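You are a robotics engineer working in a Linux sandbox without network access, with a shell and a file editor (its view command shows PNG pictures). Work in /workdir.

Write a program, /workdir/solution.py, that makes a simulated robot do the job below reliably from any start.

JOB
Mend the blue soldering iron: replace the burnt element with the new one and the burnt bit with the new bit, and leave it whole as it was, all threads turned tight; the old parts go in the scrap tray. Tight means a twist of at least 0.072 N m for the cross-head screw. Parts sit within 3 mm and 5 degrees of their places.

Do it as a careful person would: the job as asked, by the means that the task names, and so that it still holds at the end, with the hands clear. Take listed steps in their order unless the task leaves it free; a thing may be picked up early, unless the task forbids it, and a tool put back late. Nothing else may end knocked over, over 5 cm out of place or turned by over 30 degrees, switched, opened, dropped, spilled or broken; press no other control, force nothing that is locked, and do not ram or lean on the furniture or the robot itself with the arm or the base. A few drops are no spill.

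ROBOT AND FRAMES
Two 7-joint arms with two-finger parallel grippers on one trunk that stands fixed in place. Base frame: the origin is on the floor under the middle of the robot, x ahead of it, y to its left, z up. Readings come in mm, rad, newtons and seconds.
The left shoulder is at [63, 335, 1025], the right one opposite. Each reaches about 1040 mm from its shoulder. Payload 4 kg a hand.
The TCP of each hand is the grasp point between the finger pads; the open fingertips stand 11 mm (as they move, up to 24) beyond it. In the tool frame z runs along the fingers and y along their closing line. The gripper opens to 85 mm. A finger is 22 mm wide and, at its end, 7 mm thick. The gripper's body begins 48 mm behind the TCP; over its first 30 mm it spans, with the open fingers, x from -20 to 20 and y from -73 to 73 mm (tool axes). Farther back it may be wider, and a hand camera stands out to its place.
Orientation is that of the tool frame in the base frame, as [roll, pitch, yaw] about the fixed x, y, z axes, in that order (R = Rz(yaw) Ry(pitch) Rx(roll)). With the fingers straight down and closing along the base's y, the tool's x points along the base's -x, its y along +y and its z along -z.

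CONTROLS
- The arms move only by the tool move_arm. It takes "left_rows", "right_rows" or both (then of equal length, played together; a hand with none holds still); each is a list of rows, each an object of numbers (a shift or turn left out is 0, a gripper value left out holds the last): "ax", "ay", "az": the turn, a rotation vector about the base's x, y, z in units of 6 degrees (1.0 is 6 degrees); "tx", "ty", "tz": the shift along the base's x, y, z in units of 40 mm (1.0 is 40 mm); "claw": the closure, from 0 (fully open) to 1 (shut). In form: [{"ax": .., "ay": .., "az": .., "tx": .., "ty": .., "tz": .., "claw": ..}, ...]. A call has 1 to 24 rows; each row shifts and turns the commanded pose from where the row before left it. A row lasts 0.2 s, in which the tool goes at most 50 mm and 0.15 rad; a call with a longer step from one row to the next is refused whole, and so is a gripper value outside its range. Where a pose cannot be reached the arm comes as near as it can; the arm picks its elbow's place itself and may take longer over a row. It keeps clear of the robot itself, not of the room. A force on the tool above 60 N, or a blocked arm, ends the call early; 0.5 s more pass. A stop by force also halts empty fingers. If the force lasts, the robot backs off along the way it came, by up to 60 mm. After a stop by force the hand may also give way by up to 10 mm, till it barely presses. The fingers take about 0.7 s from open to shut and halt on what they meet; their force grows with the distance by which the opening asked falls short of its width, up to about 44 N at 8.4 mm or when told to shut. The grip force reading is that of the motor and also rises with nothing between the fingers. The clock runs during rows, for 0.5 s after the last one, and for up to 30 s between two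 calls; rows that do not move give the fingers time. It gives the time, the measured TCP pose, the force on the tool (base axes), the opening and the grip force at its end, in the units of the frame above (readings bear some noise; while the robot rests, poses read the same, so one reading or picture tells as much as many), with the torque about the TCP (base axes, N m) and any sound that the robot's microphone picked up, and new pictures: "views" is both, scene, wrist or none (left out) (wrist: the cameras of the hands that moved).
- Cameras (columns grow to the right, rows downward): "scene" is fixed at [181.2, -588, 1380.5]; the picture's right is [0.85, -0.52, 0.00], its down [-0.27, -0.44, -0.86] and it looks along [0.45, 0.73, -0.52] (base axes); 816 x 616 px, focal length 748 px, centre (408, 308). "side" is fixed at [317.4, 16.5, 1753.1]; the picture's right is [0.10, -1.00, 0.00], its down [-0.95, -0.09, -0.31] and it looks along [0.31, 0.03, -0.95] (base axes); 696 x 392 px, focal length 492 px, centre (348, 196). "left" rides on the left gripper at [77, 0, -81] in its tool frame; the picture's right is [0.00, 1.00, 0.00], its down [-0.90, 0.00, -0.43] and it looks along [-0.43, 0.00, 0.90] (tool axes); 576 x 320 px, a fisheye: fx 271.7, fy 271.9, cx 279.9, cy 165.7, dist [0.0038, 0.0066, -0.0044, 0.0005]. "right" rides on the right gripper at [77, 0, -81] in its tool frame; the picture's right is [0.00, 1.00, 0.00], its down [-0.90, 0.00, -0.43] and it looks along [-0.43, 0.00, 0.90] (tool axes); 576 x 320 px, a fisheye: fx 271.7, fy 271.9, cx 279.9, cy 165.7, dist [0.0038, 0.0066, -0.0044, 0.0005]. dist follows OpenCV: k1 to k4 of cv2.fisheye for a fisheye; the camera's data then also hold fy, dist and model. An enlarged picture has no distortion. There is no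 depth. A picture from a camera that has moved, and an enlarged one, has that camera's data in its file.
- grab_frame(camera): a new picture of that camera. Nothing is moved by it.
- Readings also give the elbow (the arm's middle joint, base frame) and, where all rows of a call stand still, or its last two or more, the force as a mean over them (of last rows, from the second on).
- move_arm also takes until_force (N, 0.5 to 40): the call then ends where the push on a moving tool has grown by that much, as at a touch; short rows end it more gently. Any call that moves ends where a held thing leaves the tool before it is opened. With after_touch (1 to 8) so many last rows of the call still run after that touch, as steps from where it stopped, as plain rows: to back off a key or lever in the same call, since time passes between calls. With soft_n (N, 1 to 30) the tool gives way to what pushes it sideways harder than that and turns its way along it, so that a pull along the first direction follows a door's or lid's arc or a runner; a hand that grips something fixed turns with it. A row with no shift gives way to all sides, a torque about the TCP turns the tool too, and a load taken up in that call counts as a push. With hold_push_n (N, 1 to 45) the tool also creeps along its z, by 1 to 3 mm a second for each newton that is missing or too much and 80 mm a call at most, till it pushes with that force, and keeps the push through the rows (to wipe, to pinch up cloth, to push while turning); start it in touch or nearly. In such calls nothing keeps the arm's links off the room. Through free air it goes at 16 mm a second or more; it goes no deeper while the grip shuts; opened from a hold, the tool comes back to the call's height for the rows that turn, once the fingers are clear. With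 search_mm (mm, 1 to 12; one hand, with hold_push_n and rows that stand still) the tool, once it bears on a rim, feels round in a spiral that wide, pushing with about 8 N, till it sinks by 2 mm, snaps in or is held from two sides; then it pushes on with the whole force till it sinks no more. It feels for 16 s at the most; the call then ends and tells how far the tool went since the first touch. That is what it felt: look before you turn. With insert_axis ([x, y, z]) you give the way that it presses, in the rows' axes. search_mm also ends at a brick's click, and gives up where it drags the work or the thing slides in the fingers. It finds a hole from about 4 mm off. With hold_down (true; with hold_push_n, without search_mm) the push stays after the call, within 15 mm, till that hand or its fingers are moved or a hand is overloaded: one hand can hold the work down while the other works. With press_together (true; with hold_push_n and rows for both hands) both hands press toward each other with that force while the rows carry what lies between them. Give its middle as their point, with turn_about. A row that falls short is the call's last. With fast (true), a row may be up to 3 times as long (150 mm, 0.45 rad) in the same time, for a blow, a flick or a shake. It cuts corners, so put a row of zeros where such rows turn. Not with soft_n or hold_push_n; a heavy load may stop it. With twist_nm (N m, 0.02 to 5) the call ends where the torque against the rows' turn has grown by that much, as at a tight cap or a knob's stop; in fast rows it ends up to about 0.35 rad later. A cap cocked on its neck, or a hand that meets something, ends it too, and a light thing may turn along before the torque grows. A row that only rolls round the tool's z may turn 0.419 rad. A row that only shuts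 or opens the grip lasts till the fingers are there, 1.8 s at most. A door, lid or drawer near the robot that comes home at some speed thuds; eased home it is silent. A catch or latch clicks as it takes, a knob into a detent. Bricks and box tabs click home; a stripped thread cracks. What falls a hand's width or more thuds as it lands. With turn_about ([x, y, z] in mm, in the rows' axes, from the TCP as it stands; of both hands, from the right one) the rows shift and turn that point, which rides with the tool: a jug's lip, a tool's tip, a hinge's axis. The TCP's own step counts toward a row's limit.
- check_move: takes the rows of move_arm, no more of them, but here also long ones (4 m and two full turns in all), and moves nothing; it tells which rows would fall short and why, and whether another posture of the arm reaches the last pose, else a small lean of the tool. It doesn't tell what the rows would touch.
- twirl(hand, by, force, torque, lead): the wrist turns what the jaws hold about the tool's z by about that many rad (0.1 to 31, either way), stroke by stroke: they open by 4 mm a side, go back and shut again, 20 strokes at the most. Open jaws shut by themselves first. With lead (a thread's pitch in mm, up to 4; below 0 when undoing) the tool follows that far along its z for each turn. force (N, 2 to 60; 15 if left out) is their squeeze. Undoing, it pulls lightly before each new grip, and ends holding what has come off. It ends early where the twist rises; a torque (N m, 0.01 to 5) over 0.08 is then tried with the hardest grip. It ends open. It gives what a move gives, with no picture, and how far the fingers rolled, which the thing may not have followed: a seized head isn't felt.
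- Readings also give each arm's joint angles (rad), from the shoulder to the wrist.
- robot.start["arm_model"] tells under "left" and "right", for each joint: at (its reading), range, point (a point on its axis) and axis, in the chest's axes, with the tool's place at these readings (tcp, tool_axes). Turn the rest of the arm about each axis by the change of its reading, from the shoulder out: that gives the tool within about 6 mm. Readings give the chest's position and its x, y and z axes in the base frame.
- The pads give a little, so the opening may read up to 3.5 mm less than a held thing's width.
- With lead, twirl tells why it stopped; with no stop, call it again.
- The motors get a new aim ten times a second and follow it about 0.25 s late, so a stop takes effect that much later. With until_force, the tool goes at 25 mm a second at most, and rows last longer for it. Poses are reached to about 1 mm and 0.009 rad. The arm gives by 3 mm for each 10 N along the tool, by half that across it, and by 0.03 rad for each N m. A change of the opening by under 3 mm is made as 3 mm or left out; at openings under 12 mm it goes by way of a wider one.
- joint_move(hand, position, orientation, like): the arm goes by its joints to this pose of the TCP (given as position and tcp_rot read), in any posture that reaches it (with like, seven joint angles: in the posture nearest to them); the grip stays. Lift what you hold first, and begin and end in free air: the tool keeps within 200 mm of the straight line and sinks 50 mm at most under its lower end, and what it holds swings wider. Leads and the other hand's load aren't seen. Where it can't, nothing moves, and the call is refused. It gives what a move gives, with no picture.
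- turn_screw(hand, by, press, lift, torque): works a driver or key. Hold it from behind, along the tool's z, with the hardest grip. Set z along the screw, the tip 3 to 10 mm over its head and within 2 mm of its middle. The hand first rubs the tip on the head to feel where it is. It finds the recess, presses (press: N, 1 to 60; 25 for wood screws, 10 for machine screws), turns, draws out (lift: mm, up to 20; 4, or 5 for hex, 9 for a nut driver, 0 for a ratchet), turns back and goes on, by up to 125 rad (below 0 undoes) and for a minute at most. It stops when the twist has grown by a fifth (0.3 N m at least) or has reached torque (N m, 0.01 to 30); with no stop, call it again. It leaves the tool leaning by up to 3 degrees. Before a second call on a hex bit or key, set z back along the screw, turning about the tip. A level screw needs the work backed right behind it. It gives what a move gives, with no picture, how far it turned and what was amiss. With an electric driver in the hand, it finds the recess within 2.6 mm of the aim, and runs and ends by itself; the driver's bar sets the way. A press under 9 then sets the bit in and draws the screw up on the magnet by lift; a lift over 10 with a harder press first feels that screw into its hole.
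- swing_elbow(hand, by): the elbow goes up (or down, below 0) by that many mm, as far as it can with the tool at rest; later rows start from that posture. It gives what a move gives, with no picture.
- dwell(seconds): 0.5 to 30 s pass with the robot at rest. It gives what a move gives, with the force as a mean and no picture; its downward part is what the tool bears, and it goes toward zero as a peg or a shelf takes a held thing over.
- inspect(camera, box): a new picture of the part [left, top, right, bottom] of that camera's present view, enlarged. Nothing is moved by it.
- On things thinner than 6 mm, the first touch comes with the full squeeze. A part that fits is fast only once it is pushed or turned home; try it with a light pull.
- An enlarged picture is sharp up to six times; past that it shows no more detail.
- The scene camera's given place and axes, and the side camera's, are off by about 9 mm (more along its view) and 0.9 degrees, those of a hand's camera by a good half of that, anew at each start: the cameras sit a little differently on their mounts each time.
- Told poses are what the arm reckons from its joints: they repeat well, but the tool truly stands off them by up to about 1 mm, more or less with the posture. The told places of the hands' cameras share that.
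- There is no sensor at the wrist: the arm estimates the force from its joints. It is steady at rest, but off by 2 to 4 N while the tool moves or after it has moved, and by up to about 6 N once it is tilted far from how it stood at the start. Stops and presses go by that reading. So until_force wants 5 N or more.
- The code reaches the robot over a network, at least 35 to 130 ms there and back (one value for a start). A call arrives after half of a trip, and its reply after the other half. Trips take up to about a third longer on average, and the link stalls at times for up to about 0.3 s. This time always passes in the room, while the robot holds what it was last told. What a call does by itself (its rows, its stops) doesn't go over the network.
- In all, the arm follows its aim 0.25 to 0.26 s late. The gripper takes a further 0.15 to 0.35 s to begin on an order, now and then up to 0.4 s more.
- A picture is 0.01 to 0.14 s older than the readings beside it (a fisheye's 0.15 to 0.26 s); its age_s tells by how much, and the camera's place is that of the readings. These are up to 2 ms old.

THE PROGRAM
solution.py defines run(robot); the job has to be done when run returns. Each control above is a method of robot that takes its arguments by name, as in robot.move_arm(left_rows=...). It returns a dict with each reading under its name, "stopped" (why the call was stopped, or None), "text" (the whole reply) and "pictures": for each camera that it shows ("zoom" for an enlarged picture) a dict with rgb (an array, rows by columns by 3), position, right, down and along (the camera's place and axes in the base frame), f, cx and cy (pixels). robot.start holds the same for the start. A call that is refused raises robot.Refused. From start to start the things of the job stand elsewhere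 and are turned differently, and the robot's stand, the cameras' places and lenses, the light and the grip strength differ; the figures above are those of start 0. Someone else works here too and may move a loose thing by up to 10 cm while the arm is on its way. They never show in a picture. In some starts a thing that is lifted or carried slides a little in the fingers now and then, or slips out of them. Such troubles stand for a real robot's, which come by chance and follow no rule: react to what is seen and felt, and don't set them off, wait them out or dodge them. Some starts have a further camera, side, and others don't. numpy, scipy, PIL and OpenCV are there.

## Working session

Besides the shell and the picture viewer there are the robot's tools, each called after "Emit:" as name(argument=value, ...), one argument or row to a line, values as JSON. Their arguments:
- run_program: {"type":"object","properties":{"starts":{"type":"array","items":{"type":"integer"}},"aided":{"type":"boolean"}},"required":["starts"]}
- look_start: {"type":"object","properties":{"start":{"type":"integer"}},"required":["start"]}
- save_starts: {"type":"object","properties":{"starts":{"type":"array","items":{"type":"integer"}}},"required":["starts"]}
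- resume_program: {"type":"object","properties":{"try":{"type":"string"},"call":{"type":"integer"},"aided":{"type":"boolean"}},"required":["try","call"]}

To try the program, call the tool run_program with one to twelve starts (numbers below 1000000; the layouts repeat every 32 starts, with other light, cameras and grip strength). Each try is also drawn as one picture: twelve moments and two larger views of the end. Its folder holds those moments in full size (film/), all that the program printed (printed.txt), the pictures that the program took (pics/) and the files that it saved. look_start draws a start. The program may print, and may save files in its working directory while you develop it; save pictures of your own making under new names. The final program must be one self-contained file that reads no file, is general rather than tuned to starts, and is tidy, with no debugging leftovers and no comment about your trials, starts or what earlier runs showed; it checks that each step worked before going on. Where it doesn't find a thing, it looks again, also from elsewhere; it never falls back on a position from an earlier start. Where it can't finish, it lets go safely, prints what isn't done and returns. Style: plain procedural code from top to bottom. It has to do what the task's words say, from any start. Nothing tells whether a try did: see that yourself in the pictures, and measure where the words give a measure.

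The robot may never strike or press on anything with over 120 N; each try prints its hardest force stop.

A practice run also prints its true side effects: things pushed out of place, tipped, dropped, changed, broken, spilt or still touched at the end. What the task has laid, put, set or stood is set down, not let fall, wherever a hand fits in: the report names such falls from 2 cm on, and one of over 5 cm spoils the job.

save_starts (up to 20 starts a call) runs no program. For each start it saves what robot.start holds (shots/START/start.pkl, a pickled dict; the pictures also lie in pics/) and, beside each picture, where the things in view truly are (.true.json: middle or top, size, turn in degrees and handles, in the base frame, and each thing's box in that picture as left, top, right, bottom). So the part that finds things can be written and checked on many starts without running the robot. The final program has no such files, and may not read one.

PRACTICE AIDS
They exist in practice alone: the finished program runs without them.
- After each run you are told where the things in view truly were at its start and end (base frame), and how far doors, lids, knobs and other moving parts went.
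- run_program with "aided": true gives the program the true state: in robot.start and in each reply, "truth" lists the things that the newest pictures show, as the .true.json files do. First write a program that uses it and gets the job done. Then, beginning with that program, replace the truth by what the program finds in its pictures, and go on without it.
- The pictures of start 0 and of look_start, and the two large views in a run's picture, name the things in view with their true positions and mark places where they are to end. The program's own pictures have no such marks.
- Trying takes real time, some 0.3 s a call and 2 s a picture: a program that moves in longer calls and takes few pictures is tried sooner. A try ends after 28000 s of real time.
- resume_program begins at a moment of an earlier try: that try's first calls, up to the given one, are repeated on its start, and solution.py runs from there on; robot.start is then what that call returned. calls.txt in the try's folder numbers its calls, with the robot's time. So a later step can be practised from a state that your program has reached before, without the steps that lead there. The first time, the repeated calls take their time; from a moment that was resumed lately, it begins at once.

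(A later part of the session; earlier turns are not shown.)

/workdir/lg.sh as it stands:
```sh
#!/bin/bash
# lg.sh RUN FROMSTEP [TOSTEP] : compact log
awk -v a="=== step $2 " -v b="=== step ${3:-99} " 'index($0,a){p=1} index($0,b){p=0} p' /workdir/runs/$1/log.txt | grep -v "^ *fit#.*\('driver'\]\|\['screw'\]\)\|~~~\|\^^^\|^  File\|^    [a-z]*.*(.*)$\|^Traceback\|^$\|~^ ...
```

View /workdir/runs/027_start0/film.png

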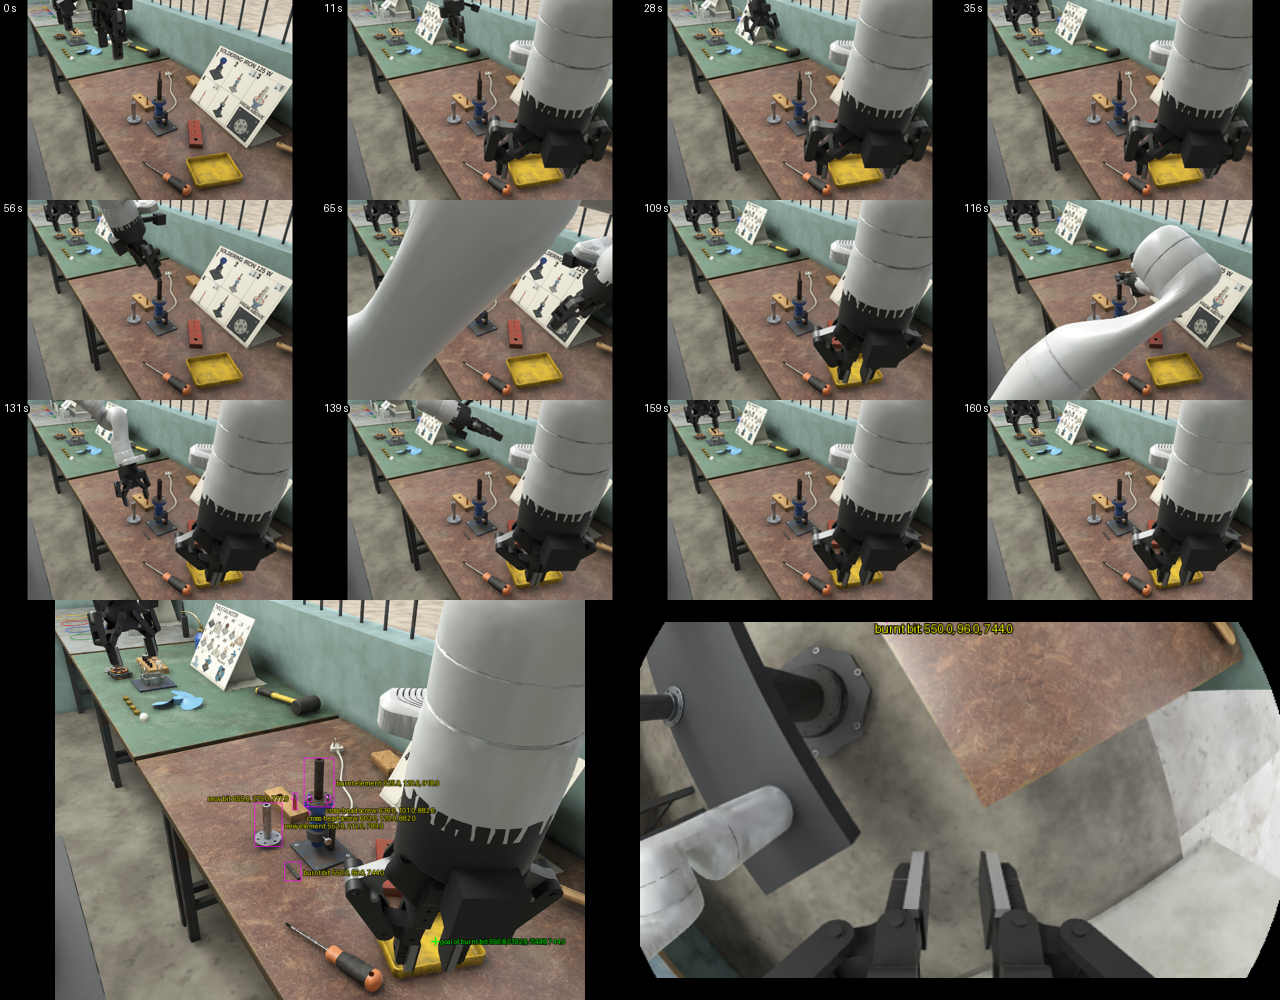

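```bash
cd /workdir && W=140 ./lg.sh 027_start1 2 | grep -v "^ *spun" | head -150
```

```text
=== step 2 undoing the screws call 56 t 143.1 real 231
>take (driver) c 56 t 143.1
 choose_grip -> (right,(90,86,(0,0,13))) 
 search driver (<[ 470.4 -259.4 757.7] z[-0.01 1. -0.03]>,0.63)
 confirm (right,driver,0) -> True 
 grip_and_lift -> True w 27.1 F [ 0.4 -2. -1.3]
take -> right 
>pass_driver (right) c 64 t 154.8
>drive (first screw,1) c 74 t 179.5
 take_stations -> lean 0.0
 fit#10 v [83] ['iron', 'element'] q 0.83 d [0.64 0.17 0.46] [-0. -0. 0.16]
 fit#11 v [85] ['iron', 'element'] q 0.78 d [-0.24 -0.92 0.21] [0. 0. 0.04]
 fit#12 v [86] ['iron', 'element'] q 0.83 d [ 0.23 -0.21 -0.27] [-0. -0. 0.01]
 watch -> -0.03 tip [ -3.47 -0.35 161.75] grip [-0.27 -0.28 0.78]
 fit#16 v [90] ['iron', 'element'] q 0.81 d [ 0.1 -0.23 0.18] [-0. 0. 0.02]
 watch -> -0.04 tip [ -1.97 -0.35 162.78] grip [ 1.23 -0.28 1.81]
 watch -> 0.01 tip [ -1.97 0.31 162.78] grip [ 1.23 -0.2 1.81]
 watch -> -0.07 tip [ -3.8 0.31 162.64] grip [-0.09 -0.2 1.68]
 stroke -> 0 t 233.9 TRUE [553.0, 120.0, 882.0] [873.0, 892.0] tilt 0 yaw 131.0
 watch -> 0.25 tip [ -4.54 0.31 162.48] grip [-0.26 -0.2 1.54]
 stroke -> 0 t 248.8 TRUE [553.0, 120.0, 883.0] [874.0, 893.0] tilt 0 yaw 40.0
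 watch -> 0.79 tip [ -5.56 0.31 162.32] grip [-0.42 -0.2 1.41]
 stroke -> 0 t 263.8 TRUE [553.0, 120.0, 884.0] [874.0, 893.0] tilt 0 yaw -50.0
 watch -> 1.41 tip [ -6.5 0.31 162.34] grip [-0.32 -0.2 1.46]
 stroke -> 0 t 278.8 TRUE [553.0, 120.0, 884.0] [875.0, 894.0] tilt 0 yaw -140.0
 watch -> 2.01 tip [ -8.68 0.31 162.61] grip [-0.28 -0.2 1.83]
 stroke -> 0 t 295.4 TRUE [553.0, 120.0, 885.0] [875.0, 894.0] tilt 0 yaw 131.0
 watch -> 2.63 tip [-11.1 0.31 162.32] grip [-0.43 -0.2 1.68]
 stroke -> 0 t 310.4 TRUE [553.0, 120.0, 885.0] [876.0, 895.0] tilt 0 yaw 40.0
 watch -> 3.24 tip [-11.83 0.31 161.82] grip [-0.14 -0.2 1.25]
drive -> False 
>pass_driver (left) c 140 t 313.6
 JOINT STEP FAILED left [-0.14 0.41 -0.52 1.57 1.29 0.18 0.44] [-0.18 0.4 -0.47 1.71 2.09 -0.38 -0.56]
 JOINT STEP FAILED left [ 0.01 0.19 -0.24 1.82 1.54 0.02 0.09] [-0.22 0.45 -0.46 1.98 1.16 -0.41 0.47]
 JOINT STEP FAILED left [ 0.01 0.19 -0.24 1.82 1.54 0.02 0.09] [-0.07 0.48 -0.29 1.93 1.56 -0.64 -0.13]
>pass_driver (right) c 162 t 361.9
>drive (first screw,1) c 181 t 399.2
 take_stations -> lean 0.0
 fit#50 v [193] ['iron', 'element'] q 0.85 d [-0.12 0.04 -0.25] [-0. 0. 0.12]
 fit#51 v [195] ['iron', 'element'] q 0.81 d [-0.34 -0.41 0.68] [0. 0. 0.01]
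 fit#52 v [196] ['iron', 'element'] q 0.86 d [ 0.23 -0.04 0.39] [-0. 0. 0.]
 watch -> 3.34 tip [ -3.5 -0.26 160.75] grip [-0.14 -0.27 -0.21]
 fit#56 v [200] ['iron', 'element'] q 0.87 d [0.01 0.01 0.62] [-0. -0. -0.09]
 watch -> 3.30 tip [ -1.87 -0.26 161.81] grip [ 0.18 -0.27 0.82]
 watch -> 3.33 tip [ -1.87 -0.27 161.81] grip [ 0.18 -0.38 0.82]
 watch -> 3.31 tip [ -3.16 -0.27 160.46] grip [ 0.01 -0.38 -0.51]
 stroke -> 0 t 465.5 TRUE [553.0, 120.0, 886.0] [877.0, 896.0] tilt 0 yaw -70.0
 watch -> 3.70 tip [ -4.17 -0.27 160.79] grip [-0.37 -0.38 -0.17]
 stroke -> 0 t 481.2 TRUE [553.0, 120.0, 887.0] [877.0, 896.0] tilt 0 yaw -162.0
 watch -> 4.30 tip [ -5.97 -0.27 160.96] grip [-0.5 -0.38 0.05]
 stroke -> 0 t 496.4 TRUE [553.0, 120.0, 887.0] [877.0, 896.0] tilt 0 yaw 107.0
 watch -> 4.56 tip [ -7.03 -0.27 161.98] grip [-0.49 -0.38 1.11]
 stroke -> 0 t 511.6 TRUE [553.0, 120.0, 887.0] [877.0, 896.0] tilt 0 yaw 17.0
 watch -> 4.67 tip [ -8.18 -0.27 161.23] grip [-0.53 -0.38 0.41]
drive -> True 
>drive (second screw,1) c 235 t 514.9
 take_stations -> lean 0.0
 fit#78 v [241] ['iron', 'element'] q 0.81 d [-0.29 -0.14 -0.06] [-0. -0. -0.15]
 fit#79 v [243] ['iron', 'element'] q 0.84 d [-0.63 -0.1 0.1 ] [ 0. 0. -0.]
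 fit#80 v [244] ['iron', 'element'] q 0.79 d [ 0.2 0.29 -0.35] [-0. -0. -0.03]
 watch -> 0.18 tip [ -8.33 -0.27 161.17] grip [-0.8 -0.38 0.34]
 fit#84 v [248] ['iron', 'element'] q 0.86 d [-0.05 -0.42 0.4 ] [-0. 0. 0.04]
 watch -> 0.23 tip [ -7.14 -0.27 160.88] grip [ 0.82 -0.38 0.08]
 watch -> 0.28 tip [ -7.14 -1. 160.88] grip [ 0.82 -0.76 0.08]
 watch -> 0.26 tip [ -7.79 -1. 161.25] grip [-0.48 -0.76 0.41]
 stroke -> 0 t 558.6 TRUE [586.0, 101.0, 883.0] [873.0, 892.0] tilt 0 yaw 177.0
 watch -> 0.40 tip [-10.39 -1. 160.89] grip [-0.74 -0.76 0.18]
 stroke -> 0 t 573.7 TRUE [586.0, 101.0, 883.0] [874.0, 893.0] tilt 0 yaw 87.0
 watch -> 0.82 tip [-12.61 -1. 160.87] grip [-0.53 -0.77 0.32]
drive -> False 
>pass_driver (left) c 268 t 577.0
>pass_driver (right) c 282 t 610.0
>drive (second screw,1) c 295 t 631.1
 route right 3 cost 298.0 [507.18 54.93 905.7 ] [ 0.53 1. -0.5 2.33 2.79 1.62 -2.79]
 elif drive(waiting[0], way):
 side = sides[begin_route("right", watches, width("right"))]
<run_path>.NoWay: the right hand finds no way to get there
Trouble in undoing the screws: the right hand finds no way to get there
>pass_driver (left) c 295 t 631.1
>deliver c 307 t 654.4
 STOP 312 move_arm stopped in row 9 (right hand): TOUCH
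>take (driver) c 315 t 676.5
 choose_grip -> (right,(90,86,(0,0,13))) 
 search driver (<[ 467.5 -259.7 757.7] z[ 0. 1. -0.03]>,0.62)
 confirm (right,driver,0) -> True 
 grip_and_lift -> True w 27.6 F [-1.7 -1.9 -1.8]
take -> right 
>pass_driver (right) c 324 t 688.9
>drive (second screw,1) c 334 t 711.9
 route right 6 cost 326.3 [495.08 100.53 905.7 ] [ 1.77 1.12 0.78 1.86 -1.65 -0.66 0.3 ]
 elif drive(waiting[0], way):
 side = sides[begin_route("right", watches, width("right"))]
<run_path>.NoWay: the right hand finds no way to get there
Trouble in undoing the screws: the right hand finds no way to get there
>pass_driver (left) c 334 t 711.9
>deliver c 347 t 736.2
 STOP 352 move_arm stopped in row 11 (right hand): TOUCH
>take (driver) c 355 t 758.6
 choose_grip -> (right,(90,86,(0,0,13))) 
 search driver (<[ 468.4 -259.5 758.1] z[-0. 1. -0.01]>,0.63)
 confirm (right,driver,0) -> True 
 grip_and_lift -> True w 27.6 F [-0.4 -0.9 -0.1]
take -> right 
>pass_driver (right) c 364 t 770.7
>drive (second screw,1) c 374 t 793.6
 route right 3 cost 300.3 [507.18 54.93 905.7 ] [ 0.49 1.03 -0.55 2.33 -0.34 -1.63 0.4 ]
 elif drive(waiting[0], way):
 side = sides[begin_route("right", watches, width("right"))]
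<run_path>.NoWay: the right hand finds no way to get there
Trouble in undoing the screws: the right hand finds no way to get there
>pass_driver (left) c 374 t 793.6
>deliver c 386 t 817.4
 STOP 391 move_arm stopped in row 12 (right hand): TOUCH
GAVE UP
=== END call 394 t 840.2 real 1122
```

```bash
cd /workdir && W=140 ./lg.sh 027_start5 2 | grep -v "^ *spun" | grep -v "^ *stroke" | head -150
```

```text
=== step 2 undoing the screws call 56 t 144.4 real 224
>take (driver) c 56 t 144.4
 choose_grip -> (right,(90,86,(0,0,13))) 
 search driver (<[ 430.7 -351.9 757.6] z[ 0.6 0.8 -0.03]>,0.69)
 confirm (right,driver,0) -> True 
 grip_and_lift -> True w 27.2 F [ 1.3 -0.6 -1. ]
take -> right 
>pass_driver (right) c 66 t 158.3
>drive (first screw,1) c 78 t 183.7
 take_stations -> lean 5.0
 fit#10 v [86] ['iron', 'element'] q 0.85 d [1.21 0.47 0.28] [ 0. -0. 0.06]
 fit#11 v [88] ['iron', 'element'] q 0.76 d [-1.35 -0.75 1.04] [ 0. 0. -0.02]
 fit#12 v [89] ['iron', 'element'] q 0.85 d [ 0.37 0.11 -0.46] [ 0. -0. -0.]
 watch -> 0.04 tip [ -5.33 -1.42 160.62] grip [-0.74 -0.46 -0.31]
 fit#16 v [93] ['iron', 'element'] q 0.84 d [-0.67 -0.13 -0.81] [-0. 0. -0.11]
 watch -> 0.04 tip [ -2.88 -1.42 162.41] grip [ 1.77 -0.46 1.48]
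 watch -> 0.05 tip [ -2.89 -0.57 162.42] grip [ 1.77 -0.31 1.48]
 watch -> 0.06 tip [ -5.17 -0.57 161.94] grip [ 0.43 -0.31 1.03]
 watch -> 0.40 tip [ -7.11 -0.57 161.88] grip [ 0.32 -0.31 1.06]
 watch -> 0.84 tip [ -9.16 -0.57 162.34] grip [ 0.35 -0.31 1.62]
 watch -> 1.43 tip [-12.1 -0.57 161.79] grip [ 0.32 -0.31 1.27]
drive -> False 
>pass_driver (left) c 121 t 270.7
>pass_driver (right) c 137 t 305.9
>drive (first screw,1) c 150 t 327.4
 take_stations -> lean 5.0
 fit#41 v [158] ['iron', 'element'] q 0.84 d [ 0.08 -0.08 0.69] [ 0. -0. 0.11]
 fit#42 v [160] ['iron', 'element'] q 0.84 d [-0.98 -0.81 1.87] [0. 0. 0.01]
 fit#43 v [161] ['iron', 'element'] q 0.84 d [ 0.13 -0.12 -0.19] [ 0. -0. 0.02]
 watch -> 1.41 tip [ -3.17 -1.64 161.89] grip [-0.68 -0.61 0.91]
 fit#47 v [165] ['iron', 'element'] q 0.86 d [-0.63 0.04 -0.5 ] [-0. 0. -0.1]
 watch -> 1.39 tip [ -1.24 -1.64 163.78] grip [ 0.72 -0.61 2.79]
 watch -> 1.41 tip [ -1.24 -0.26 163.78] grip [ 0.72 -0.26 2.8 ]
 watch -> 1.43 tip [ -3.35 -0.26 163.03] grip [-0.3 -0.26 2.05]
 watch -> 1.83 tip [ -5.89 -0.26 163.61] grip [-0.53 -0.26 2.7 ]
 watch -> 2.43 tip [ -6.54 -0.26 163.43] grip [-0.48 -0.26 2.55]
 watch -> 2.99 tip [ -8.46 -0.26 163.51] grip [-0.72 -0.26 2.7 ]
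 watch -> 3.55 tip [ -9.45 -0.26 163.48] grip [-0.67 -0.26 2.72]
 watch -> 4.19 tip [-10.49 -0.26 163.11] grip [-0.56 -0.26 2.42]
 watch -> 4.59 tip [-11.08 -0.26 163.09] grip [-0.43 -0.26 2.45]
 watch -> 4.75 tip [-13.2 -0.26 162.93] grip [-0.62 -0.26 2.42]
drive -> False 
>pass_driver (left) c 224 t 478.4
>pass_driver (right) c 239 t 511.0
>drive (first screw,1) c 252 t 532.3
 take_stations -> lean 5.0
 fit#84 v [260] ['iron', 'element'] q 0.83 d [ 0.28 -0.03 0.2 ] [ 0. -0. -0.21]
 fit#85 v [262] ['iron', 'element'] q 0.83 d [-1.08 -0.53 2.18] [0. 0. 0.]
 fit#86 v [263] ['iron', 'element'] q 0.86 d [0.01 0.52 0.3 ] [ 0. -0. -0.04]
 watch -> 4.81 tip [ -1.56 -0.25 160.65] grip [-0.28 -0.23 -0.34]
 fit#90 v [267] ['iron', 'element'] q 0.83 d [-0.65 -0.22 -0.88] [-0. 0. 0.04]
 watch -> 4.82 tip [ 0.26 -0.25 162.04] grip [ 0.74 -0.23 1.04]
 watch -> 4.79 tip [ 0.26 -0.2 162.04] grip [ 0.74 -0.37 1.04]
 watch -> 4.76 tip [ -1.22 -0.2 161.95] grip [ 0.15 -0.37 0.96]
 watch -> 4.72 tip [ -1.49 -0.2 161.97] grip [ 0.18 -0.37 0.98]
 watch -> 4.77 tip [ -3.01 -0.2 162.24] grip [ 0.15 -0.37 1.28]
drive -> True 
>drive (second screw,1) c 288 t 603.8
 take_stations -> lean 9.0
 fit#106 v [293] ['iron', 'element'] q 0.77 d [ 0.42 -0.09 0.18] [ 0. -0. 0.07]
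 fit#107 v [295] ['iron', 'element'] q 0.79 d [-1.61 -0.9 1.54] [0. 0. 0.02]
 fit#108 v [296] ['iron', 'element'] q 0.77 d [-0.09 -0.25 0.15] [0. 0. 0.03]
 watch -> 0.17 tip [ -3.69 -0.2 162.25] grip [ 0.07 -0.37 1.29]
 fit#112 v [300] ['iron', 'element'] q 0.83 d [-0.63 0.22 0.24] [ 0. -0. 0.01]
 watch -> 0.28 tip [ -1.5 -0.2 161.13] grip [ 0.77 -0.37 0.15]
 watch -> 0.27 tip [ -1.5 -0.21 161.13] grip [ 0.77 -0.47 0.15]
 watch -> 0.26 tip [ -3.49 -0.21 161.75] grip [ 0.14 -0.47 0.79]
 watch -> 0.39 tip [ -4.81 -0.21 161.82] grip [ 0.1 -0.47 0.9 ]
 watch -> 0.73 tip [ -6.55 -0.21 161.7 ] grip [ 0.18 -0.47 0.84]
 watch -> 1.33 tip [ -7.72 -0.21 161.58] grip [ 0.4 -0.47 0.78]
 watch -> 1.80 tip [ -9.48 -0.21 162.09] grip [ 0.21 -0.47 1.38]
 watch -> 2.40 tip [-10.69 -0.21 162.63] grip [ 0.41 -0.47 2.01]
 watch -> 2.98 tip [-12.59 -0.21 161.75] grip [ 0.44 -0.47 1.28]
drive -> False 
>pass_driver (left) c 353 t 732.3
 JOINT STEP FAILED left [ 0.17 0.52 -0.51 1.39 0.87 0.5 1.41] [-0.03 0.53 -0.4 1.77 1.26 -0.45 0.46]
>pass_driver (right) c 373 t 775.7
>drive (second screw,1) c 387 t 806.2
 take_stations -> lean 9.0
 fit#146 v [398] ['iron', 'element'] q 0.78 d [0.09 0.02 0.3 ] [ 0. -0. -0.06]
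 fit#147 v [400] ['iron', 'element'] q 0.75 d [-1.51 -0.81 0.94] [0. 0. 0.02]
 fit#148 v [401] ['iron', 'element'] q 0.79 d [ 0.52 -0.19 -0.37] [ 0. 0. -0.1]
 watch -> 3.22 tip [ -5.11 -0.47 162.07] grip [-2.8 -0.3 1.09]
 fit#152 v [405] ['iron', 'element'] q 0.84 d [-0.89 0.35 -1.37] [0. 0. 0.26]
 watch -> 3.22 tip [ -2.98 -0.47 163.81] grip [-1.98 -0.3 2.81]
 watch -> 3.20 tip [ -2.98 0.22 163.81] grip [-1.98 -0.05 2.82]
 watch -> 3.19 tip [ -4.52 0.22 163.78] grip [-2.96 -0.05 2.79]
 watch -> 3.63 tip [ -4.62 0.22 163.15] grip [-2.97 -0.05 2.16]
 watch -> 4.19 tip [ -5.52 0.22 163.56] grip [-1.95 -0.05 2.6 ]
 watch -> 4.51 tip [ -5.05 0.22 164.05] grip [-1.37 -0.05 3.1 ]
 watch -> 4.61 tip [ -5.69 0.22 163.67] grip [-1.5 -0.05 2.73]
drive -> True 
>drive (third screw,1) c 440 t 921.0
 route left 69 cost 2.6 [ 590.79 10.32 1145.31] [ 0.87 0.58 0.74 0.89 -0.46 1.48 1.71]
 take_stations -> lean 9.0
 fit#174 v [450] ['iron', 'element'] q 0.82 d [ 0.11 0.17 -0.91] [ 0. -0. -0.27]
 fit#175 v [452] ['iron', 'element'] q 0.77 d [-0.81 -0.19 2.12] [ 0. -0. -0.01]
 fit#176 v [453] ['iron', 'element'] q 0.69 d [ 0.63 0.67 -0.86] [ 0. -0. 0.13]
 watch -> 0.01 tip [ -5.97 0.22 163.93] grip [-1.92 -0.05 2.98]
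 fit#180 v [457] ['iron', 'element'] q 0.82 d [-1.07 -1.32 2.11] [-0. 0. 0.13]
 watch -> 0.03 tip [ -3.94 0.22 163.12] grip [-0.72 -0.05 2.16]
 watch -> 0.04 tip [ -3.95 -0.75 163.12] grip [-0.72 -0.42 2.16]
 watch -> 0.10 tip [ -5.94 -0.75 164.03] grip [-1.59 -0.42 3.09]
 watch -> 0.37 tip [ -6.39 -0.75 163.96] grip [-1.68 -0.42 3.03]
 watch -> 0.85 tip [ -6.54 -0.75 163.57] grip [-1.47 -0.42 2.65]
 watch -> 1.43 tip [ -6.94 -0.75 162.95] grip [-1.73 -0.42 2.03]
 watch -> 1.99 tip [ -7.21 -0.75 163.85] grip [-1.79 -0.42 2.94]
 watch -> 2.64 tip [ -7.71 -0.75 163.87] grip [-1.72 -0.42 2.98]
 watch -> 3.19 tip [ -7.57 -0.75 163.1 ] grip [-1.64 -0.42 2.21]
 watch -> 3.89 tip [ -7.83 -0.75 163.63] grip [-1.67 -0.42 2.75]
 watch -> 4.47 tip [ -9.03 -0.75 163.16] grip [-1.94 -0.42 2.31]
 watch -> 4.60 tip [ -9.08 -0.75 163.22] grip [-1.55 -0.42 2.39]
 STOP 532 move_arm stopped in row 18 (left hand): the held thing left the tool
>hunt (driver,[ 607.85 10.75 1090.49]) c 533 t 1112.6
 search driver (<[783.4 140.1 755.9] z[-0.77 -0.63 -0.02]>,0.64)
>take (driver) c 546 t 1145.0
 choose_grip -> (right,(90,86,(0,0,13))) 
 route right 0 cost 2469.5 [715.85 84.65 822.17] [ 0.69 1.49 -1.06 0.09 1.17 1.73 2.99]
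<run_path>.NoWay: the right hand finds no way to get there
Trouble in undoing the screws: the right hand finds no way to get there
>take (driver) c 547 t 1146.2
 choose_grip -> (right,(90,86,(0,0,13))) 
 route right 0 cost 2469.5 [715.85 84.65 822.17] [ 0.69 1.49 -1.06 0.09 1.17 1.73 2.99]
>take (driver) c 548 t 1147.0
 choose_grip -> (right,(90,86,(0,0,13))) 
 route right 0 cost 2469.5 [715.85 84.65 822.17] [ 0.69 1.49 -1.06 0.09 1.17 1.73 2.99]
<run_path>.NoWay: the right hand finds no way to get there
Trouble in undoing the screws: the right hand finds no way to get there
>take (driver) c 549 t 1147.8
 choose_grip -> (right,(90,86,(0,0,13))) 
 route right 0 cost 2469.5 [715.85 84.65 822.17] [ 0.69 1.49 -1.06 0.09 1.17 1.73 2.99]
>take (driver) c 550 t 1148.6
 choose_grip -> (right,(90,86,(0,0,13))) 
 route right 0 cost 2469.5 [715.85 84.65 822.17] [ 0.69 1.49 -1.06 0.09 1.17 1.73 2.99]
<run_path>.NoWay: the right hand finds no way to get there
Trouble in undoing the screws: the right hand finds no way to get there
>take (driver) c 551 t 1149.4
 choose_grip -> (right,(90,86,(0,0,13))) 
 route right 0 cost 2469.5 [715.85 84.65 822.17] [ 0.69 1.49 -1.06 0.09 1.17 1.73 2.99]
GAVE UP
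=== END call 552 t 1150.2 real 1592
```

```bash
cd /workdir && grep "spun\|watch\|take_stations" runs/027_start1/log.txt | sed 's/  */ /g' | cut -c1-140 | head -40;  grep "spun\|watch\|take_stations" runs/027_start5/log.txt | sed 's/  */ /g' | cut -c1-140 | tail -50
```

```text
 take_stations -> lean 0.0
 watch -> -0.03 tip [ -3.47 -0.35 161.75] grip [-0.27 -0.28 0.78]
 watch -> -0.04 tip [ -1.97 -0.35 162.78] grip [ 1.23 -0.28 1.81]
 watch -> 0.01 tip [ -1.97 0.31 162.78] grip [ 1.23 -0.2 1.81]
 watch -> -0.07 tip [ -3.8 0.31 162.64] grip [-0.09 -0.2 1.68]
 spun tip-head [-0.37 0.48 -2.51] F [-1.3 0.8 5.2] M [-0.01 0.4 -0.07]
 watch -> 0.25 tip [ -4.54 0.31 162.48] grip [-0.26 -0.2 1.54]
 spun tip-head [-0.23 0.55 -2.33] F [ 0.5 -0.6 5.7] M [0.16 0.41 0.12]
 watch -> 0.79 tip [ -5.56 0.31 162.32] grip [-0.42 -0.2 1.41]
 spun tip-head [ 0.02 0.06 -2.01] F [-1.1 -0.5 7.3] M [ 0.23 -0.05 0.22]
 watch -> 1.41 tip [ -6.5 0.31 162.34] grip [-0.32 -0.2 1.46]
 spun tip-head [-0.27 1.22 -2.39] F [-2.7 1. 7.3] M [0.06 0.27 0.03]
 watch -> 2.01 tip [ -8.68 0.31 162.61] grip [-0.28 -0.2 1.83]
 spun tip-head [-0.1 1.31 -2.58] F [-1.2 1.3 6.7] M [ 0.12 0.23 -0.07]
 watch -> 2.63 tip [-11.1 0.31 162.32] grip [-0.43 -0.2 1.68]
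 spun tip-head [ 0.53 -0.05 -2.62] F [-2.2 1.4 5.1] M [ 0.14 -0.05 -0.03]
 watch -> 3.24 tip [-11.83 0.31 161.82] grip [-0.14 -0.2 1.25]
 take_stations -> lean 0.0
 watch -> 3.34 tip [ -3.5 -0.26 160.75] grip [-0.14 -0.27 -0.21]
 watch -> 3.30 tip [ -1.87 -0.26 161.81] grip [ 0.18 -0.27 0.82]
 watch -> 3.33 tip [ -1.87 -0.27 161.81] grip [ 0.18 -0.38 0.82]
 watch -> 3.31 tip [ -3.16 -0.27 160.46] grip [ 0.01 -0.38 -0.51]
 spun tip-head [ 0.14 0.22 -1.55] F [-3.6 0.5 8.8] M [0.17 0.27 0. ]
 watch -> 3.70 tip [ -4.17 -0.27 160.79] grip [-0.37 -0.38 -0.17]
 spun tip-head [-0.09 1.01 -1.97] F [-2.5 0.1 8.7] M [ 0.17 0.22 -0.02]
 watch -> 4.30 tip [ -5.97 -0.27 160.96] grip [-0.5 -0.38 0.05]
 spun tip-head [ 0.36 0.45 -2.59] F [-0.9 0.1 6.9] M [ 0.08 0.07 -0.03]
 watch -> 4.56 tip [ -7.03 -0.27 161.98] grip [-0.49 -0.38 1.11]
 spun tip-head [ 0.97 0.47 -3.63] F [-2.6 -0.2 5.5] M [ 0.2 -0.01 -0.01]
 watch -> 4.67 tip [ -8.18 -0.27 161.23] grip [-0.53 -0.38 0.41]
 take_stations -> lean 0.0
 watch -> 0.18 tip [ -8.33 -0.27 161.17] grip [-0.8 -0.38 0.34]
 watch -> 0.23 tip [ -7.14 -0.27 160.88] grip [ 0.82 -0.38 0.08]
 watch -> 0.28 tip [ -7.14 -1. 160.88] grip [ 0.82 -0.76 0.08]
 watch -> 0.26 tip [ -7.79 -1. 161.25] grip [-0.48 -0.76 0.41]
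 spun tip-head [ 0.21 1.71 -2.99] F [-2.5 0.8 6.5] M [ 0.32 -0.06 0.08]
 watch -> 0.40 tip [-10.39 -1. 160.89] grip [-0.74 -0.76 0.18]
 spun tip-head [ 0.38 1.37 -2.46] F [-1. -0.1 7.3] M [0.5 0.19 0.04]
 watch -> 0.82 tip [-12.61 -1. 160.87] grip [-0.53 -0.77 0.32]
 axes = take_stations(name, way)
 watch -> 0.27 tip [ -1.5 -0.21 161.13] grip [ 0.77 -0.47 0.15]
 watch -> 0.26 tip [ -3.49 -0.21 161.75] grip [ 0.14 -0.47 0.79]
 spun tip-head [-0.19 0.11 -2.56] F [0.4 1. 4.9] M [0.18 0.52 0.15]
 watch -> 0.39 tip [ -4.81 -0.21 161.82] grip [ 0.1 -0.47 0.9 ]
 spun tip-head [ 0.23 0.13 -2.17] F [1.6 0.9 5.6] M [-0.04 0.46 0.09]
 watch -> 0.73 tip [ -6.55 -0.21 161.7 ] grip [ 0.18 -0.47 0.84]
 spun tip-head [-0.1 -0.44 -1.87] F [ 0.9 -0.5 7.7] M [0.28 0.2 0.01]
 watch -> 1.33 tip [ -7.72 -0.21 161.58] grip [ 0.4 -0.47 0.78]
 spun tip-head [ 0.31 -0.57 -1.94] F [-0.7 0.1 6.9] M [0. 0.47 0.31]
 watch -> 1.80 tip [ -9.48 -0.21 162.09] grip [ 0.21 -0.47 1.38]
 spun tip-head [ 0.26 -0.51 -2.48] F [-0.1 1.2 6.9] M [0.05 0.27 0.08]
 watch -> 2.40 tip [-10.69 -0.21 162.63] grip [ 0.41 -0.47 2.01]
 spun tip-head [ 0.8 -0.58 -2.65] F [ 0.8 -3. 6.1] M [0.31 0.34 0.18]
 watch -> 2.98 tip [-12.59 -0.21 161.75] grip [ 0.44 -0.47 1.28]
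 take_stations -> lean 9.0
 watch -> 3.22 tip [ -5.11 -0.47 162.07] grip [-2.8 -0.3 1.09]
 watch -> 3.22 tip [ -2.98 -0.47 163.81] grip [-1.98 -0.3 2.81]
 watch -> 3.20 tip [ -2.98 0.22 163.81] grip [-1.98 -0.05 2.82]
 watch -> 3.19 tip [ -4.52 0.22 163.78] grip [-2.96 -0.05 2.79]
 spun tip-head [-0.77 -0.01 -2.06] F [-1.2 1.6 6. ] M [0.21 0.55 0.04]
 watch -> 3.63 tip [ -4.62 0.22 163.15] grip [-2.97 -0.05 2.16]
 spun tip-head [-0.86 -0.55 -1.25] F [-1.5 1.9 6.5] M [0.08 0.31 0.26]
 watch -> 4.19 tip [ -5.52 0.22 163.56] grip [-1.95 -0.05 2.6 ]
 spun tip-head [-0.46 -1.22 -2.34] F [-0.6 -0.4 6. ] M [0.25 0.42 0.13]
 watch -> 4.51 tip [ -5.05 0.22 164.05] grip [-1.37 -0.05 3.1 ]
 spun tip-head [-0.03 -0.49 -3.15] F [0.8 0.7 5.4] M [-0.05 0.53 0.03]
 watch -> 4.61 tip [ -5.69 0.22 163.67] grip [-1.5 -0.05 2.73]
 take_stations -> lean 9.0
 watch -> 0.01 tip [ -5.97 0.22 163.93] grip [-1.92 -0.05 2.98]
 watch -> 0.03 tip [ -3.94 0.22 163.12] grip [-0.72 -0.05 2.16]
 watch -> 0.04 tip [ -3.95 -0.75 163.12] grip [-0.72 -0.42 2.16]
 watch -> 0.10 tip [ -5.94 -0.75 164.03] grip [-1.59 -0.42 3.09]
 spun tip-head [-1.01 -1.54 -2.25] F [-0.8 1.6 6.3] M [-0.23 0.4 -0.11]
 watch -> 0.37 tip [ -6.39 -0.75 163.96] grip [-1.68 -0.42 3.03]
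 spun tip-head [-1.22 -1.5 -1.81] F [-2.5 1. 7.6] M [ 0.03 0.36 -0.07]
 watch -> 0.85 tip [ -6.54 -0.75 163.57] grip [-1.47 -0.42 2.65]
 spun tip-head [-1.1 -1.63 -1.38] F [-0.2 1. 9.4] M [0.06 0.58 0.06]
 watch -> 1.43 tip [ -6.94 -0.75 162.95] grip [-1.73 -0.42 2.03]
 spun tip-head [-1.21 -1.5 -0.59] F [ 0.4 -0.2 8.3] M [0.23 0.68 0.17]
 watch -> 1.99 tip [ -7.21 -0.75 163.85] grip [-1.79 -0.42 2.94]
 spun tip-head [-1.09 -1.73 -1.52] F [-1. 2.4 7.4] M [-0.22 0.44 0.1 ]
 watch -> 2.64 tip [ -7.71 -0.75 163.87] grip [-1.72 -0.42 2.98]
 spun tip-head [-1.12 -1.57 -1.57] F [-0.1 0.2 7.2] M [-0.08 0.81 0.25]
 watch -> 3.19 tip [ -7.57 -0.75 163.1 ] grip [-1.64 -0.42 2.21]
 spun tip-head [-1.01 -1.53 -1.08] F [-1.2 -0.2 9.7] M [0.17 0.66 0.01]
 watch -> 3.89 tip [ -7.83 -0.75 163.63] grip [-1.67 -0.42 2.75]
 spun tip-head [-1.62 -1.37 -1.7 ] F [0. 1. 8.4] M [-0.12 0.55 0.13]
 watch -> 4.47 tip [ -9.03 -0.75 163.16] grip [-1.94 -0.42 2.31]
 spun tip-head [-0.78 -1.09 -1.78] F [0.5 0.5 5.7] M [-0.15 0.37 0.18]
 watch -> 4.60 tip [ -9.08 -0.75 163.22] grip [-1.55 -0.42 2.39]
```

```bash
cd /workdir && W=150 ./lg.sh 027_start3 3 | head -170
```

```text
=== step 3 taking out the first screw call 450 t 978.2 real 1411
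>take (first screw,(<[696.4 -67. 753.6] z[-0. -0. 1.]>)) c 450 t 978.2
 choose_grip -> (right,(74,11.50,(-11.70,0,22.10))) 
 fit#175 v [456] ['iron', 'element'] q 0.81 d [-0.47 -0.34 1.82] [-0. -0. 0.43]
 confirm (right,first screw,0) -> True 
 grip_and_lift -> True w 8.8 F [-1.1 0.4 -0.2]
take -> right 
>deliver c 461 t 999.4
 fit#177 v [467] ['rack'] q 0.87 d [ 0.39 -0.45 -0.65] [ 0. -0. -0.03]
 search rack (<[706.7 -96.2 740.2] z[-0. -0. 1.]>,0.44)
 confirm (right,rack,0) -> True 
 fit#178 v [468] ['pivot', 'screw'] q 0.56 d [-0.26 -0.03 -0.06] [ 0. -0. 0.01]
 fit#179 v [468] ['pivot', 'screw'] q 0.59 d [-0.7 -0.07 0.43] [0.02 0.33 0.06]
 STOP 474 move_arm stopped in row 6 (right hand): TOUCH
 lower_into -> True foot-goal [ 0.47 1.4 -1.1 ] F [-5. -0.3 5.1] TRUE [697.0, -67.0, 762.0] [752.0, 771.0] tilt 0 yaw 95.0
 fit#180 v [483] ['rack', 'screw'] q 0.76 d [-0.13 -0.06 -0.4 ] [-0. 0. -0.05]
 search rack (<[707.1 -97.5 739.9] z[-0. -0. 1.]>,0.50)
confirm (right,first screw,0) -> True 
=== step 4 taking out the second screw call 485 t 1042.5 real 1498
>take (second screw,(<[706.3 -95.6 752.5] z[-0. -0. 1.]>)) c 485 t 1042.5
 choose_grip -> (right,(74,11.50,(-11.70,0,22.10))) 
 fit#182 v [489] ['iron', 'element'] q 0.81 d [-0.26 -0.27 -0.4 ] [-0. 0. -0.01]
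 confirm (right,second screw,0) -> True 
 grip_and_lift -> True w 8.8 F [-3.3 0.6 0.2]
take -> right 
>deliver c 494 t 1056.8
 fit#184 v [496] ['rack', 'screw'] q 0.85 d [-0.07 0.17 0.25] [ 0. -0. 0.06]
 search rack (<[ 716.6 -125.5 741.3] z[ 0. -0. 1.]>,0.81)
 confirm (right,rack,0) -> True 
 fit#185 v [497] ['pivot', 'screw'] q 0.58 d [ 0.43 -0.01 0.47] [0. 0.24 0.01]
 fit#186 v [497] ['pivot', 'screw'] q 0.21 d [-3.32 -0.16 -3.05] [ 0.01 -0.84 0.01]
 lower_into -> True foot-goal [-0.27 0.43 -0.74] F [-3.9 1.1 4.7] TRUE [707.0, -96.0, 762.0] [752.0, 771.0] tilt 1 yaw 49.0
 fit#187 v [508] ['rack', 'screw'] q 0.81 d [-0.96 -1.77 -0.07] [-0. 0. 0.25]
 search rack (<[ 712.5 -117.1 740. ] z[-0. -0. 1.]>,0.61)
confirm (right,second screw,0) -> True 
=== step 5 taking out the third screw call 510 t 1081.5 real 1549
>take (third screw,(<[ 714.7 -123.4 752.7] z[-0. -0. 1.]>)) c 510 t 1081.5
 choose_grip -> (left,(74,11.50,(-11.70,0,22.10))) 
 fit#189 v [514] ['iron', 'element'] q 0.76 d [ 0.46 0.95 -0.21] [-0. -0. -0.01]
 confirm (left,third screw,0) -> True 
 grip_and_lift -> True w 8.8 F [ 2.1 -1.2 -3.5]
take -> left 
>deliver c 521 t 1099.2
 JOINT STEP FAILED left [ 1.5 0.67 1.05 1.76 -0.58 0.27 0. ] [ 1.7 0.8 1.07 2.03 -0.74 -0.39 -0.16]
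 fit#191 v [528] ['rack', 'screw'] q 0.82 d [-1.49 -0.26 -0.67] [0. 0. 0.12]
 search rack (<[ 713.9 -122. 739.5] z[-0. -0. 1.]>,0.81)
 confirm (left,rack,0) -> True 
 fit#192 v [529] ['pivot', 'screw'] q 0.62 d [ 0.99 -0.08 0.8 ] [0.01 0.46 0.01]
 fit#193 v [529] ['pivot', 'screw'] q 0.51 d [ 5.33 -0.29 4.42] [0.03 2.38 0.04]
 STOP 537 move_arm stopped in row 8 (left hand): TOUCH
 lower_into -> True foot-goal [ 0.87 -0.46 0.27] F [ 0.7 2.6 -2.9] TRUE [715.0, -122.0, 762.0] [752.0, 771.0] tilt 1 yaw 159.0
 fit#194 v [540] ['rack', 'screw'] q 0.76 d [-0.55 0.26 -0.08] [ 0. 0. -0.]
 search rack (<[ 714. -121.5 739.5] z[-0. -0. 1.]>,0.76)
confirm (left,third screw,0) -> True 
=== step 6 scrapping the burnt element call 544 t 1143.2 real 1625
>take (old element,(<[ 684.1 -310.8 783.2] z[ 0.96 0.16 -0.23]>,<[ 779.1 -294.8 783.2] z[-0.96 -0.16 -0.23]>)) c 544 t 1143.2
 choose_grip -> (right,(70,32,(0,0,15))) 
 fit#196 v [548] ['iron', 'element'] q 0.85 d [-1.02 -0.89 0.87] [ 0. -0. -0.08]
 fit#197 v [548] ['element'] q 0.85 d [ 0.01 -0.07 0.09] [ 0.3 -0.07 -0.02]
 confirm (right,old element,0) -> True 
 grip_and_lift -> True w 18.0 F [-2.9 0.8 0. ]
take -> right 
>deliver c 553 t 1158.5
 fit#198 v [559] ['tray'] q 0.94 d [-0.95 -1.27 -1.23] [-0. 0. -0.07]
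 search tray (<[ 728.6 -317. 739.9] z[-0. 0. 1.]>,0.94)
 confirm (right,tray,0) -> True 
 fit#199 v [560] ['pivot', 'element'] q 0.42 d [-0.03 0.09 0.92] [0.02 0.19 0.05]
 fit#200 v [560] ['pivot', 'element'] q 0.76 d [-1.77 -0.04 3.53] [ 0.18 -2.46 0.42]
 STOP 562 move_arm stopped in row 10 (right hand): TOUCH
 fit#201 v [565] ['tray'] q 0.96 d [0.61 0.38 1.23] [-0. 0. 0.09]
 search tray (<[ 733.7 -317.5 737.8] z[0. 0. 1.]>,0.96)
confirm (right,tray) -> True 
=== step 7 fitting the new element call 567 t 1186.8 real 1675
>take (new element,(<[674.4 69.7 870. ] z[-0. 0. 1.]>)) c 567 t 1186.8
 choose_grip -> (left,(70,32,(0,0,15))) 
 fit#202 v [572] ['element'] q 0.69 d [ 0.09 0.16 -0.89] [-0. 0. -0.47]
 search element (<[550.2 232.6 739.5] z[ 0. -0. 1.]>,0.68)
 fit#203 v [572] ['element'] q 0.70 d [ 0. 0. -0.] [-0. 0. -0.02]
 confirm (left,new element,0) -> True 
 grip_and_lift -> True w 18.4 F [ 1.8 3. -6.7]
take -> left 
>deliver c 578 t 1209.5
 fit#204 v [580] ['iron'] q 0.82 d [ 0.72 1.27 -1.01] [-0. -0. 0.]
 confirm (left,iron,0) -> True 
 fit#205 v [581] ['pivot', 'element'] q 0.62 d [0.35 0.03 0.1 ] [0.02 0.5 0.05]
 fit#206 v [581] ['pivot', 'element'] q 0.64 d [0.58 0.04 0.33] [-0.02 0.87 0.07]
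 STOP 589 move_arm stopped in row 9 (left hand): TOUCH
 lower_into -> True foot-goal [ 0.12 -1.57 2.37] F [0.1 1.7 6.4] TRUE [675.0, 70.0, 922.0] [872.0, 971.0] tilt 0 yaw -91.0
 fit#207 v [593] ['iron', 'element'] q 0.78 d [0.18 0.02 0.32] [-0. 0. 0.02]
 fit#208 v [593] ['element'] q 0.75 d [ 0.03 0.03 -0.07] [-0.16 0.12 0.2 ]
confirm (left,new element,0) -> True 
=== step 8 putting in the third screw call 596 t 1240.4 real 1728
>take (third screw,(<[686.3 90.1 877.3] z[-0. 0. 1.]>)) c 596 t 1240.4
 choose_grip -> (left,(74,11.50,(-11.70,0,22.10))) 
 fit#209 v [602] ['rack', 'screw'] q 0.77 d [ 0.4 -0.25 -0.1 ] [ 0. 0. -0.02]
 search rack (<[ 713.9 -121.9 739.4] z[-0. -0. 1.]>,0.78)
 confirm (left,third screw,0) -> True 
 grip_and_lift -> True w 8.8 F [ 2.5 4.4 -5.4]
take -> left 
>deliver c 608 t 1262.0
 fit#211 v [615] ['iron', 'element'] q 0.77 d [ 0.71 0.36 -0.04] [-0. 0. -0.01]
 confirm (left,iron,0) -> True 
 fit#212 v [616] ['pivot', 'screw'] q 0.52 d [ 0.47 -0.04 0.5 ] [0.01 0.27 0.02]
 fit#213 v [616] ['pivot', 'screw'] q 0.61 d [ 0.17 -0.06 0.85] [0.02 0.83 0.07]
 STOP 623 move_arm stopped in row 6 (left hand): TOUCH
 lower_into -> True foot-goal [-0.73 -1.22 0.16] F [-0.6 -1. 4.4] TRUE [686.0, 89.0, 887.0] [877.0, 896.0] tilt 0 yaw 62.0
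 fit#214 v [633] ['iron', 'element'] q 0.79 d [-0.44 -0.03 -0.08] [-0. -0. -0.15]
confirm (left,third screw,0) -> True 
=== step 9 putting in the second screw call 635 t 1305.8 real 1804
>take (second screw,(<[686.6 52.3 877.2] z[-0. 0. 1.]>)) c 635 t 1305.8
 choose_grip -> (right,(74,11.50,(-11.70,0,22.10))) 
 fit#216 v [639] ['rack', 'screw'] q 0.73 d [0.63 0.15 0.42] [ 0. 0. -0.07]
 search rack (<[ 711.1 -114.5 740. ] z[ 0. -0. 1.]>,0.59)
 confirm (right,second screw,0) -> True 
 grip_and_lift -> True w 8.8 F [-3.7 1. 1.8]
take -> right 
>deliver c 645 t 1322.4
 fit#218 v [647] ['iron', 'element'] q 0.75 d [-0.81 -1.74 0.46] [-0. 0. -0.16]
 confirm (right,iron,0) -> True 
 fit#219 v [648] ['pivot', 'screw'] q 0.47 d [0.67 0.05 0.73] [-0.01 0.23 -0.02]
 fit#220 v [648] ['pivot', 'screw'] q 0.56 d [0.23 0.01 1.29] [-0.01 0.86 -0.03]
 lower_into -> True foot-goal [0.2 0.25 0.54] F [-4.3 -0.9 6.5] TRUE [686.0, 51.0, 887.0] [877.0, 896.0] tilt 0 yaw 79.0
 fit#221 v [658] ['iron', 'element'] q 0.69 d [0.04 0.54 0.42] [-0. 0. 0.05]
confirm (right,second screw,0) -> True 
=== step 10 putting in the first screw call 660 t 1345.1 real 1846
>take (first screw,(<[652.8 70.1 878.1] z[-0. 0. 1.]>)) c 660 t 1345.1
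 choose_grip -> (right,(74,11.50,(-11.70,0,22.10))) 
 fit#223 v [664] ['rack', 'screw'] q 0.76 d [ 0.18 -0. 0.28] [ 0. 0. -0.13]
 search rack (<[704.2 -95.3 740.2] z[ 0. -0. 1.]>,0.50)
 confirm (right,first screw,0) -> True 
 grip_and_lift -> True w 8.8 F [-2.6 1. 0.6]
take -> right 
>deliver c 670 t 1361.1
 JOINT STEP FAILED right [ 0.49 0.61 0.29 1.25 -0.78 1.04 0.93] [ 0.5 0.58 -0.04 1.33 -1.58 0.11 1.67]
 fit#225 v [678] ['iron', 'element'] q 0.78 d [-0.07 0.28 0.48] [ 0. -0. -0.08]
 confirm (right,iron,0) -> True 
 fit#226 v [679] ['pivot', 'screw'] q 0.50 d [-0.3 -0.01 -0.26] [-0. 0.04 -0.01]
 fit#227 v [679] ['pivot', 'screw'] q 0.55 d [-0.52 -0.03 -0.15] [-0.01 1.11 -0.04]
 STOP 685 move_arm stopped in row 5 (right hand): TOUCH
 STOP 690 move_arm stopped in row 6 (right hand): TOUCH
 lower_into -> True foot-goal [-0.75 0.15 -0.86] F [-0.8 0.6 5.8] TRUE [653.0, 70.0, 887.0] [877.0, 896.0] tilt 0 yaw 17.0
 fit#228 v [700] ['iron', 'element'] q 0.75 d [-0.06 0.18 -0.34] [-0. -0. 0.04]
confirm (right,first screw,0) -> True 
=== step 11 tightening the screws call 704 t 1415.1 real 1931
>take (driver) c 704 t 1415.1
 choose_grip -> (right,(90,86,(0,0,13))) 
 search driver (<[ 490.9 -222.9 755.7] z[ 0.44 0.9 -0.04]>,0.52)
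 confirm (right,driver,0) -> True 
 grip_and_lift -> True w 26.8 F [-2.3 -0.8 -1.2]
take -> right 
>pass_driver (right) c 712 t 1428.0
>drive (first screw,-1) c 723 t 1453.3
 take_stations -> lean 5.0
 fit#234 v [732] ['iron', 'element'] q 0.72 d [ 1.18 -0.53 -1.35] [-0. 0. -0.15]
 fit#235 v [734] ['iron', 'element'] q 0.70 d [-0.94 -0.34 0.76] [ 0. 0. -0.06]
 fit#236 v [735] ['iron', 'element'] q 0.72 d [ 0.2 0.05 -0.7 ] [-0. 0. -0.01]
 watch -> 4.69 tip [ -2.56 -0.99 162.32] grip [-0.77 -0.48 1.33]
 fit#240 v [739] ['iron', 'element'] q 0.70 d [-0.21 0.18 0.96] [0. 0. 0.78]
 recent call last):
 elif drive(waiting[0], way):
 iron_seen, twist, undone = aim_driver(name, axes, way), 0, 0
<run_path>.Failed: the first screw or the driver's tip is not seen
Trouble in tightening the screws: the first screw or the driver's tip is not seen
>pass_driver (left) c 742 t 1494.9
>deliver c 763 t 1550.5
 STOP 767 move_arm stopped in row 12 (right hand): TOUCH
>take (driver) c 770 t 1572.2
 choose_grip -> (right,(90,86,(0,0,13))) 
 search driver (<[ 491.7 -216.1 758.3] z[0.45 0.89 0. ]>,0.60)
 confirm (right,driver,0) -> True 
```

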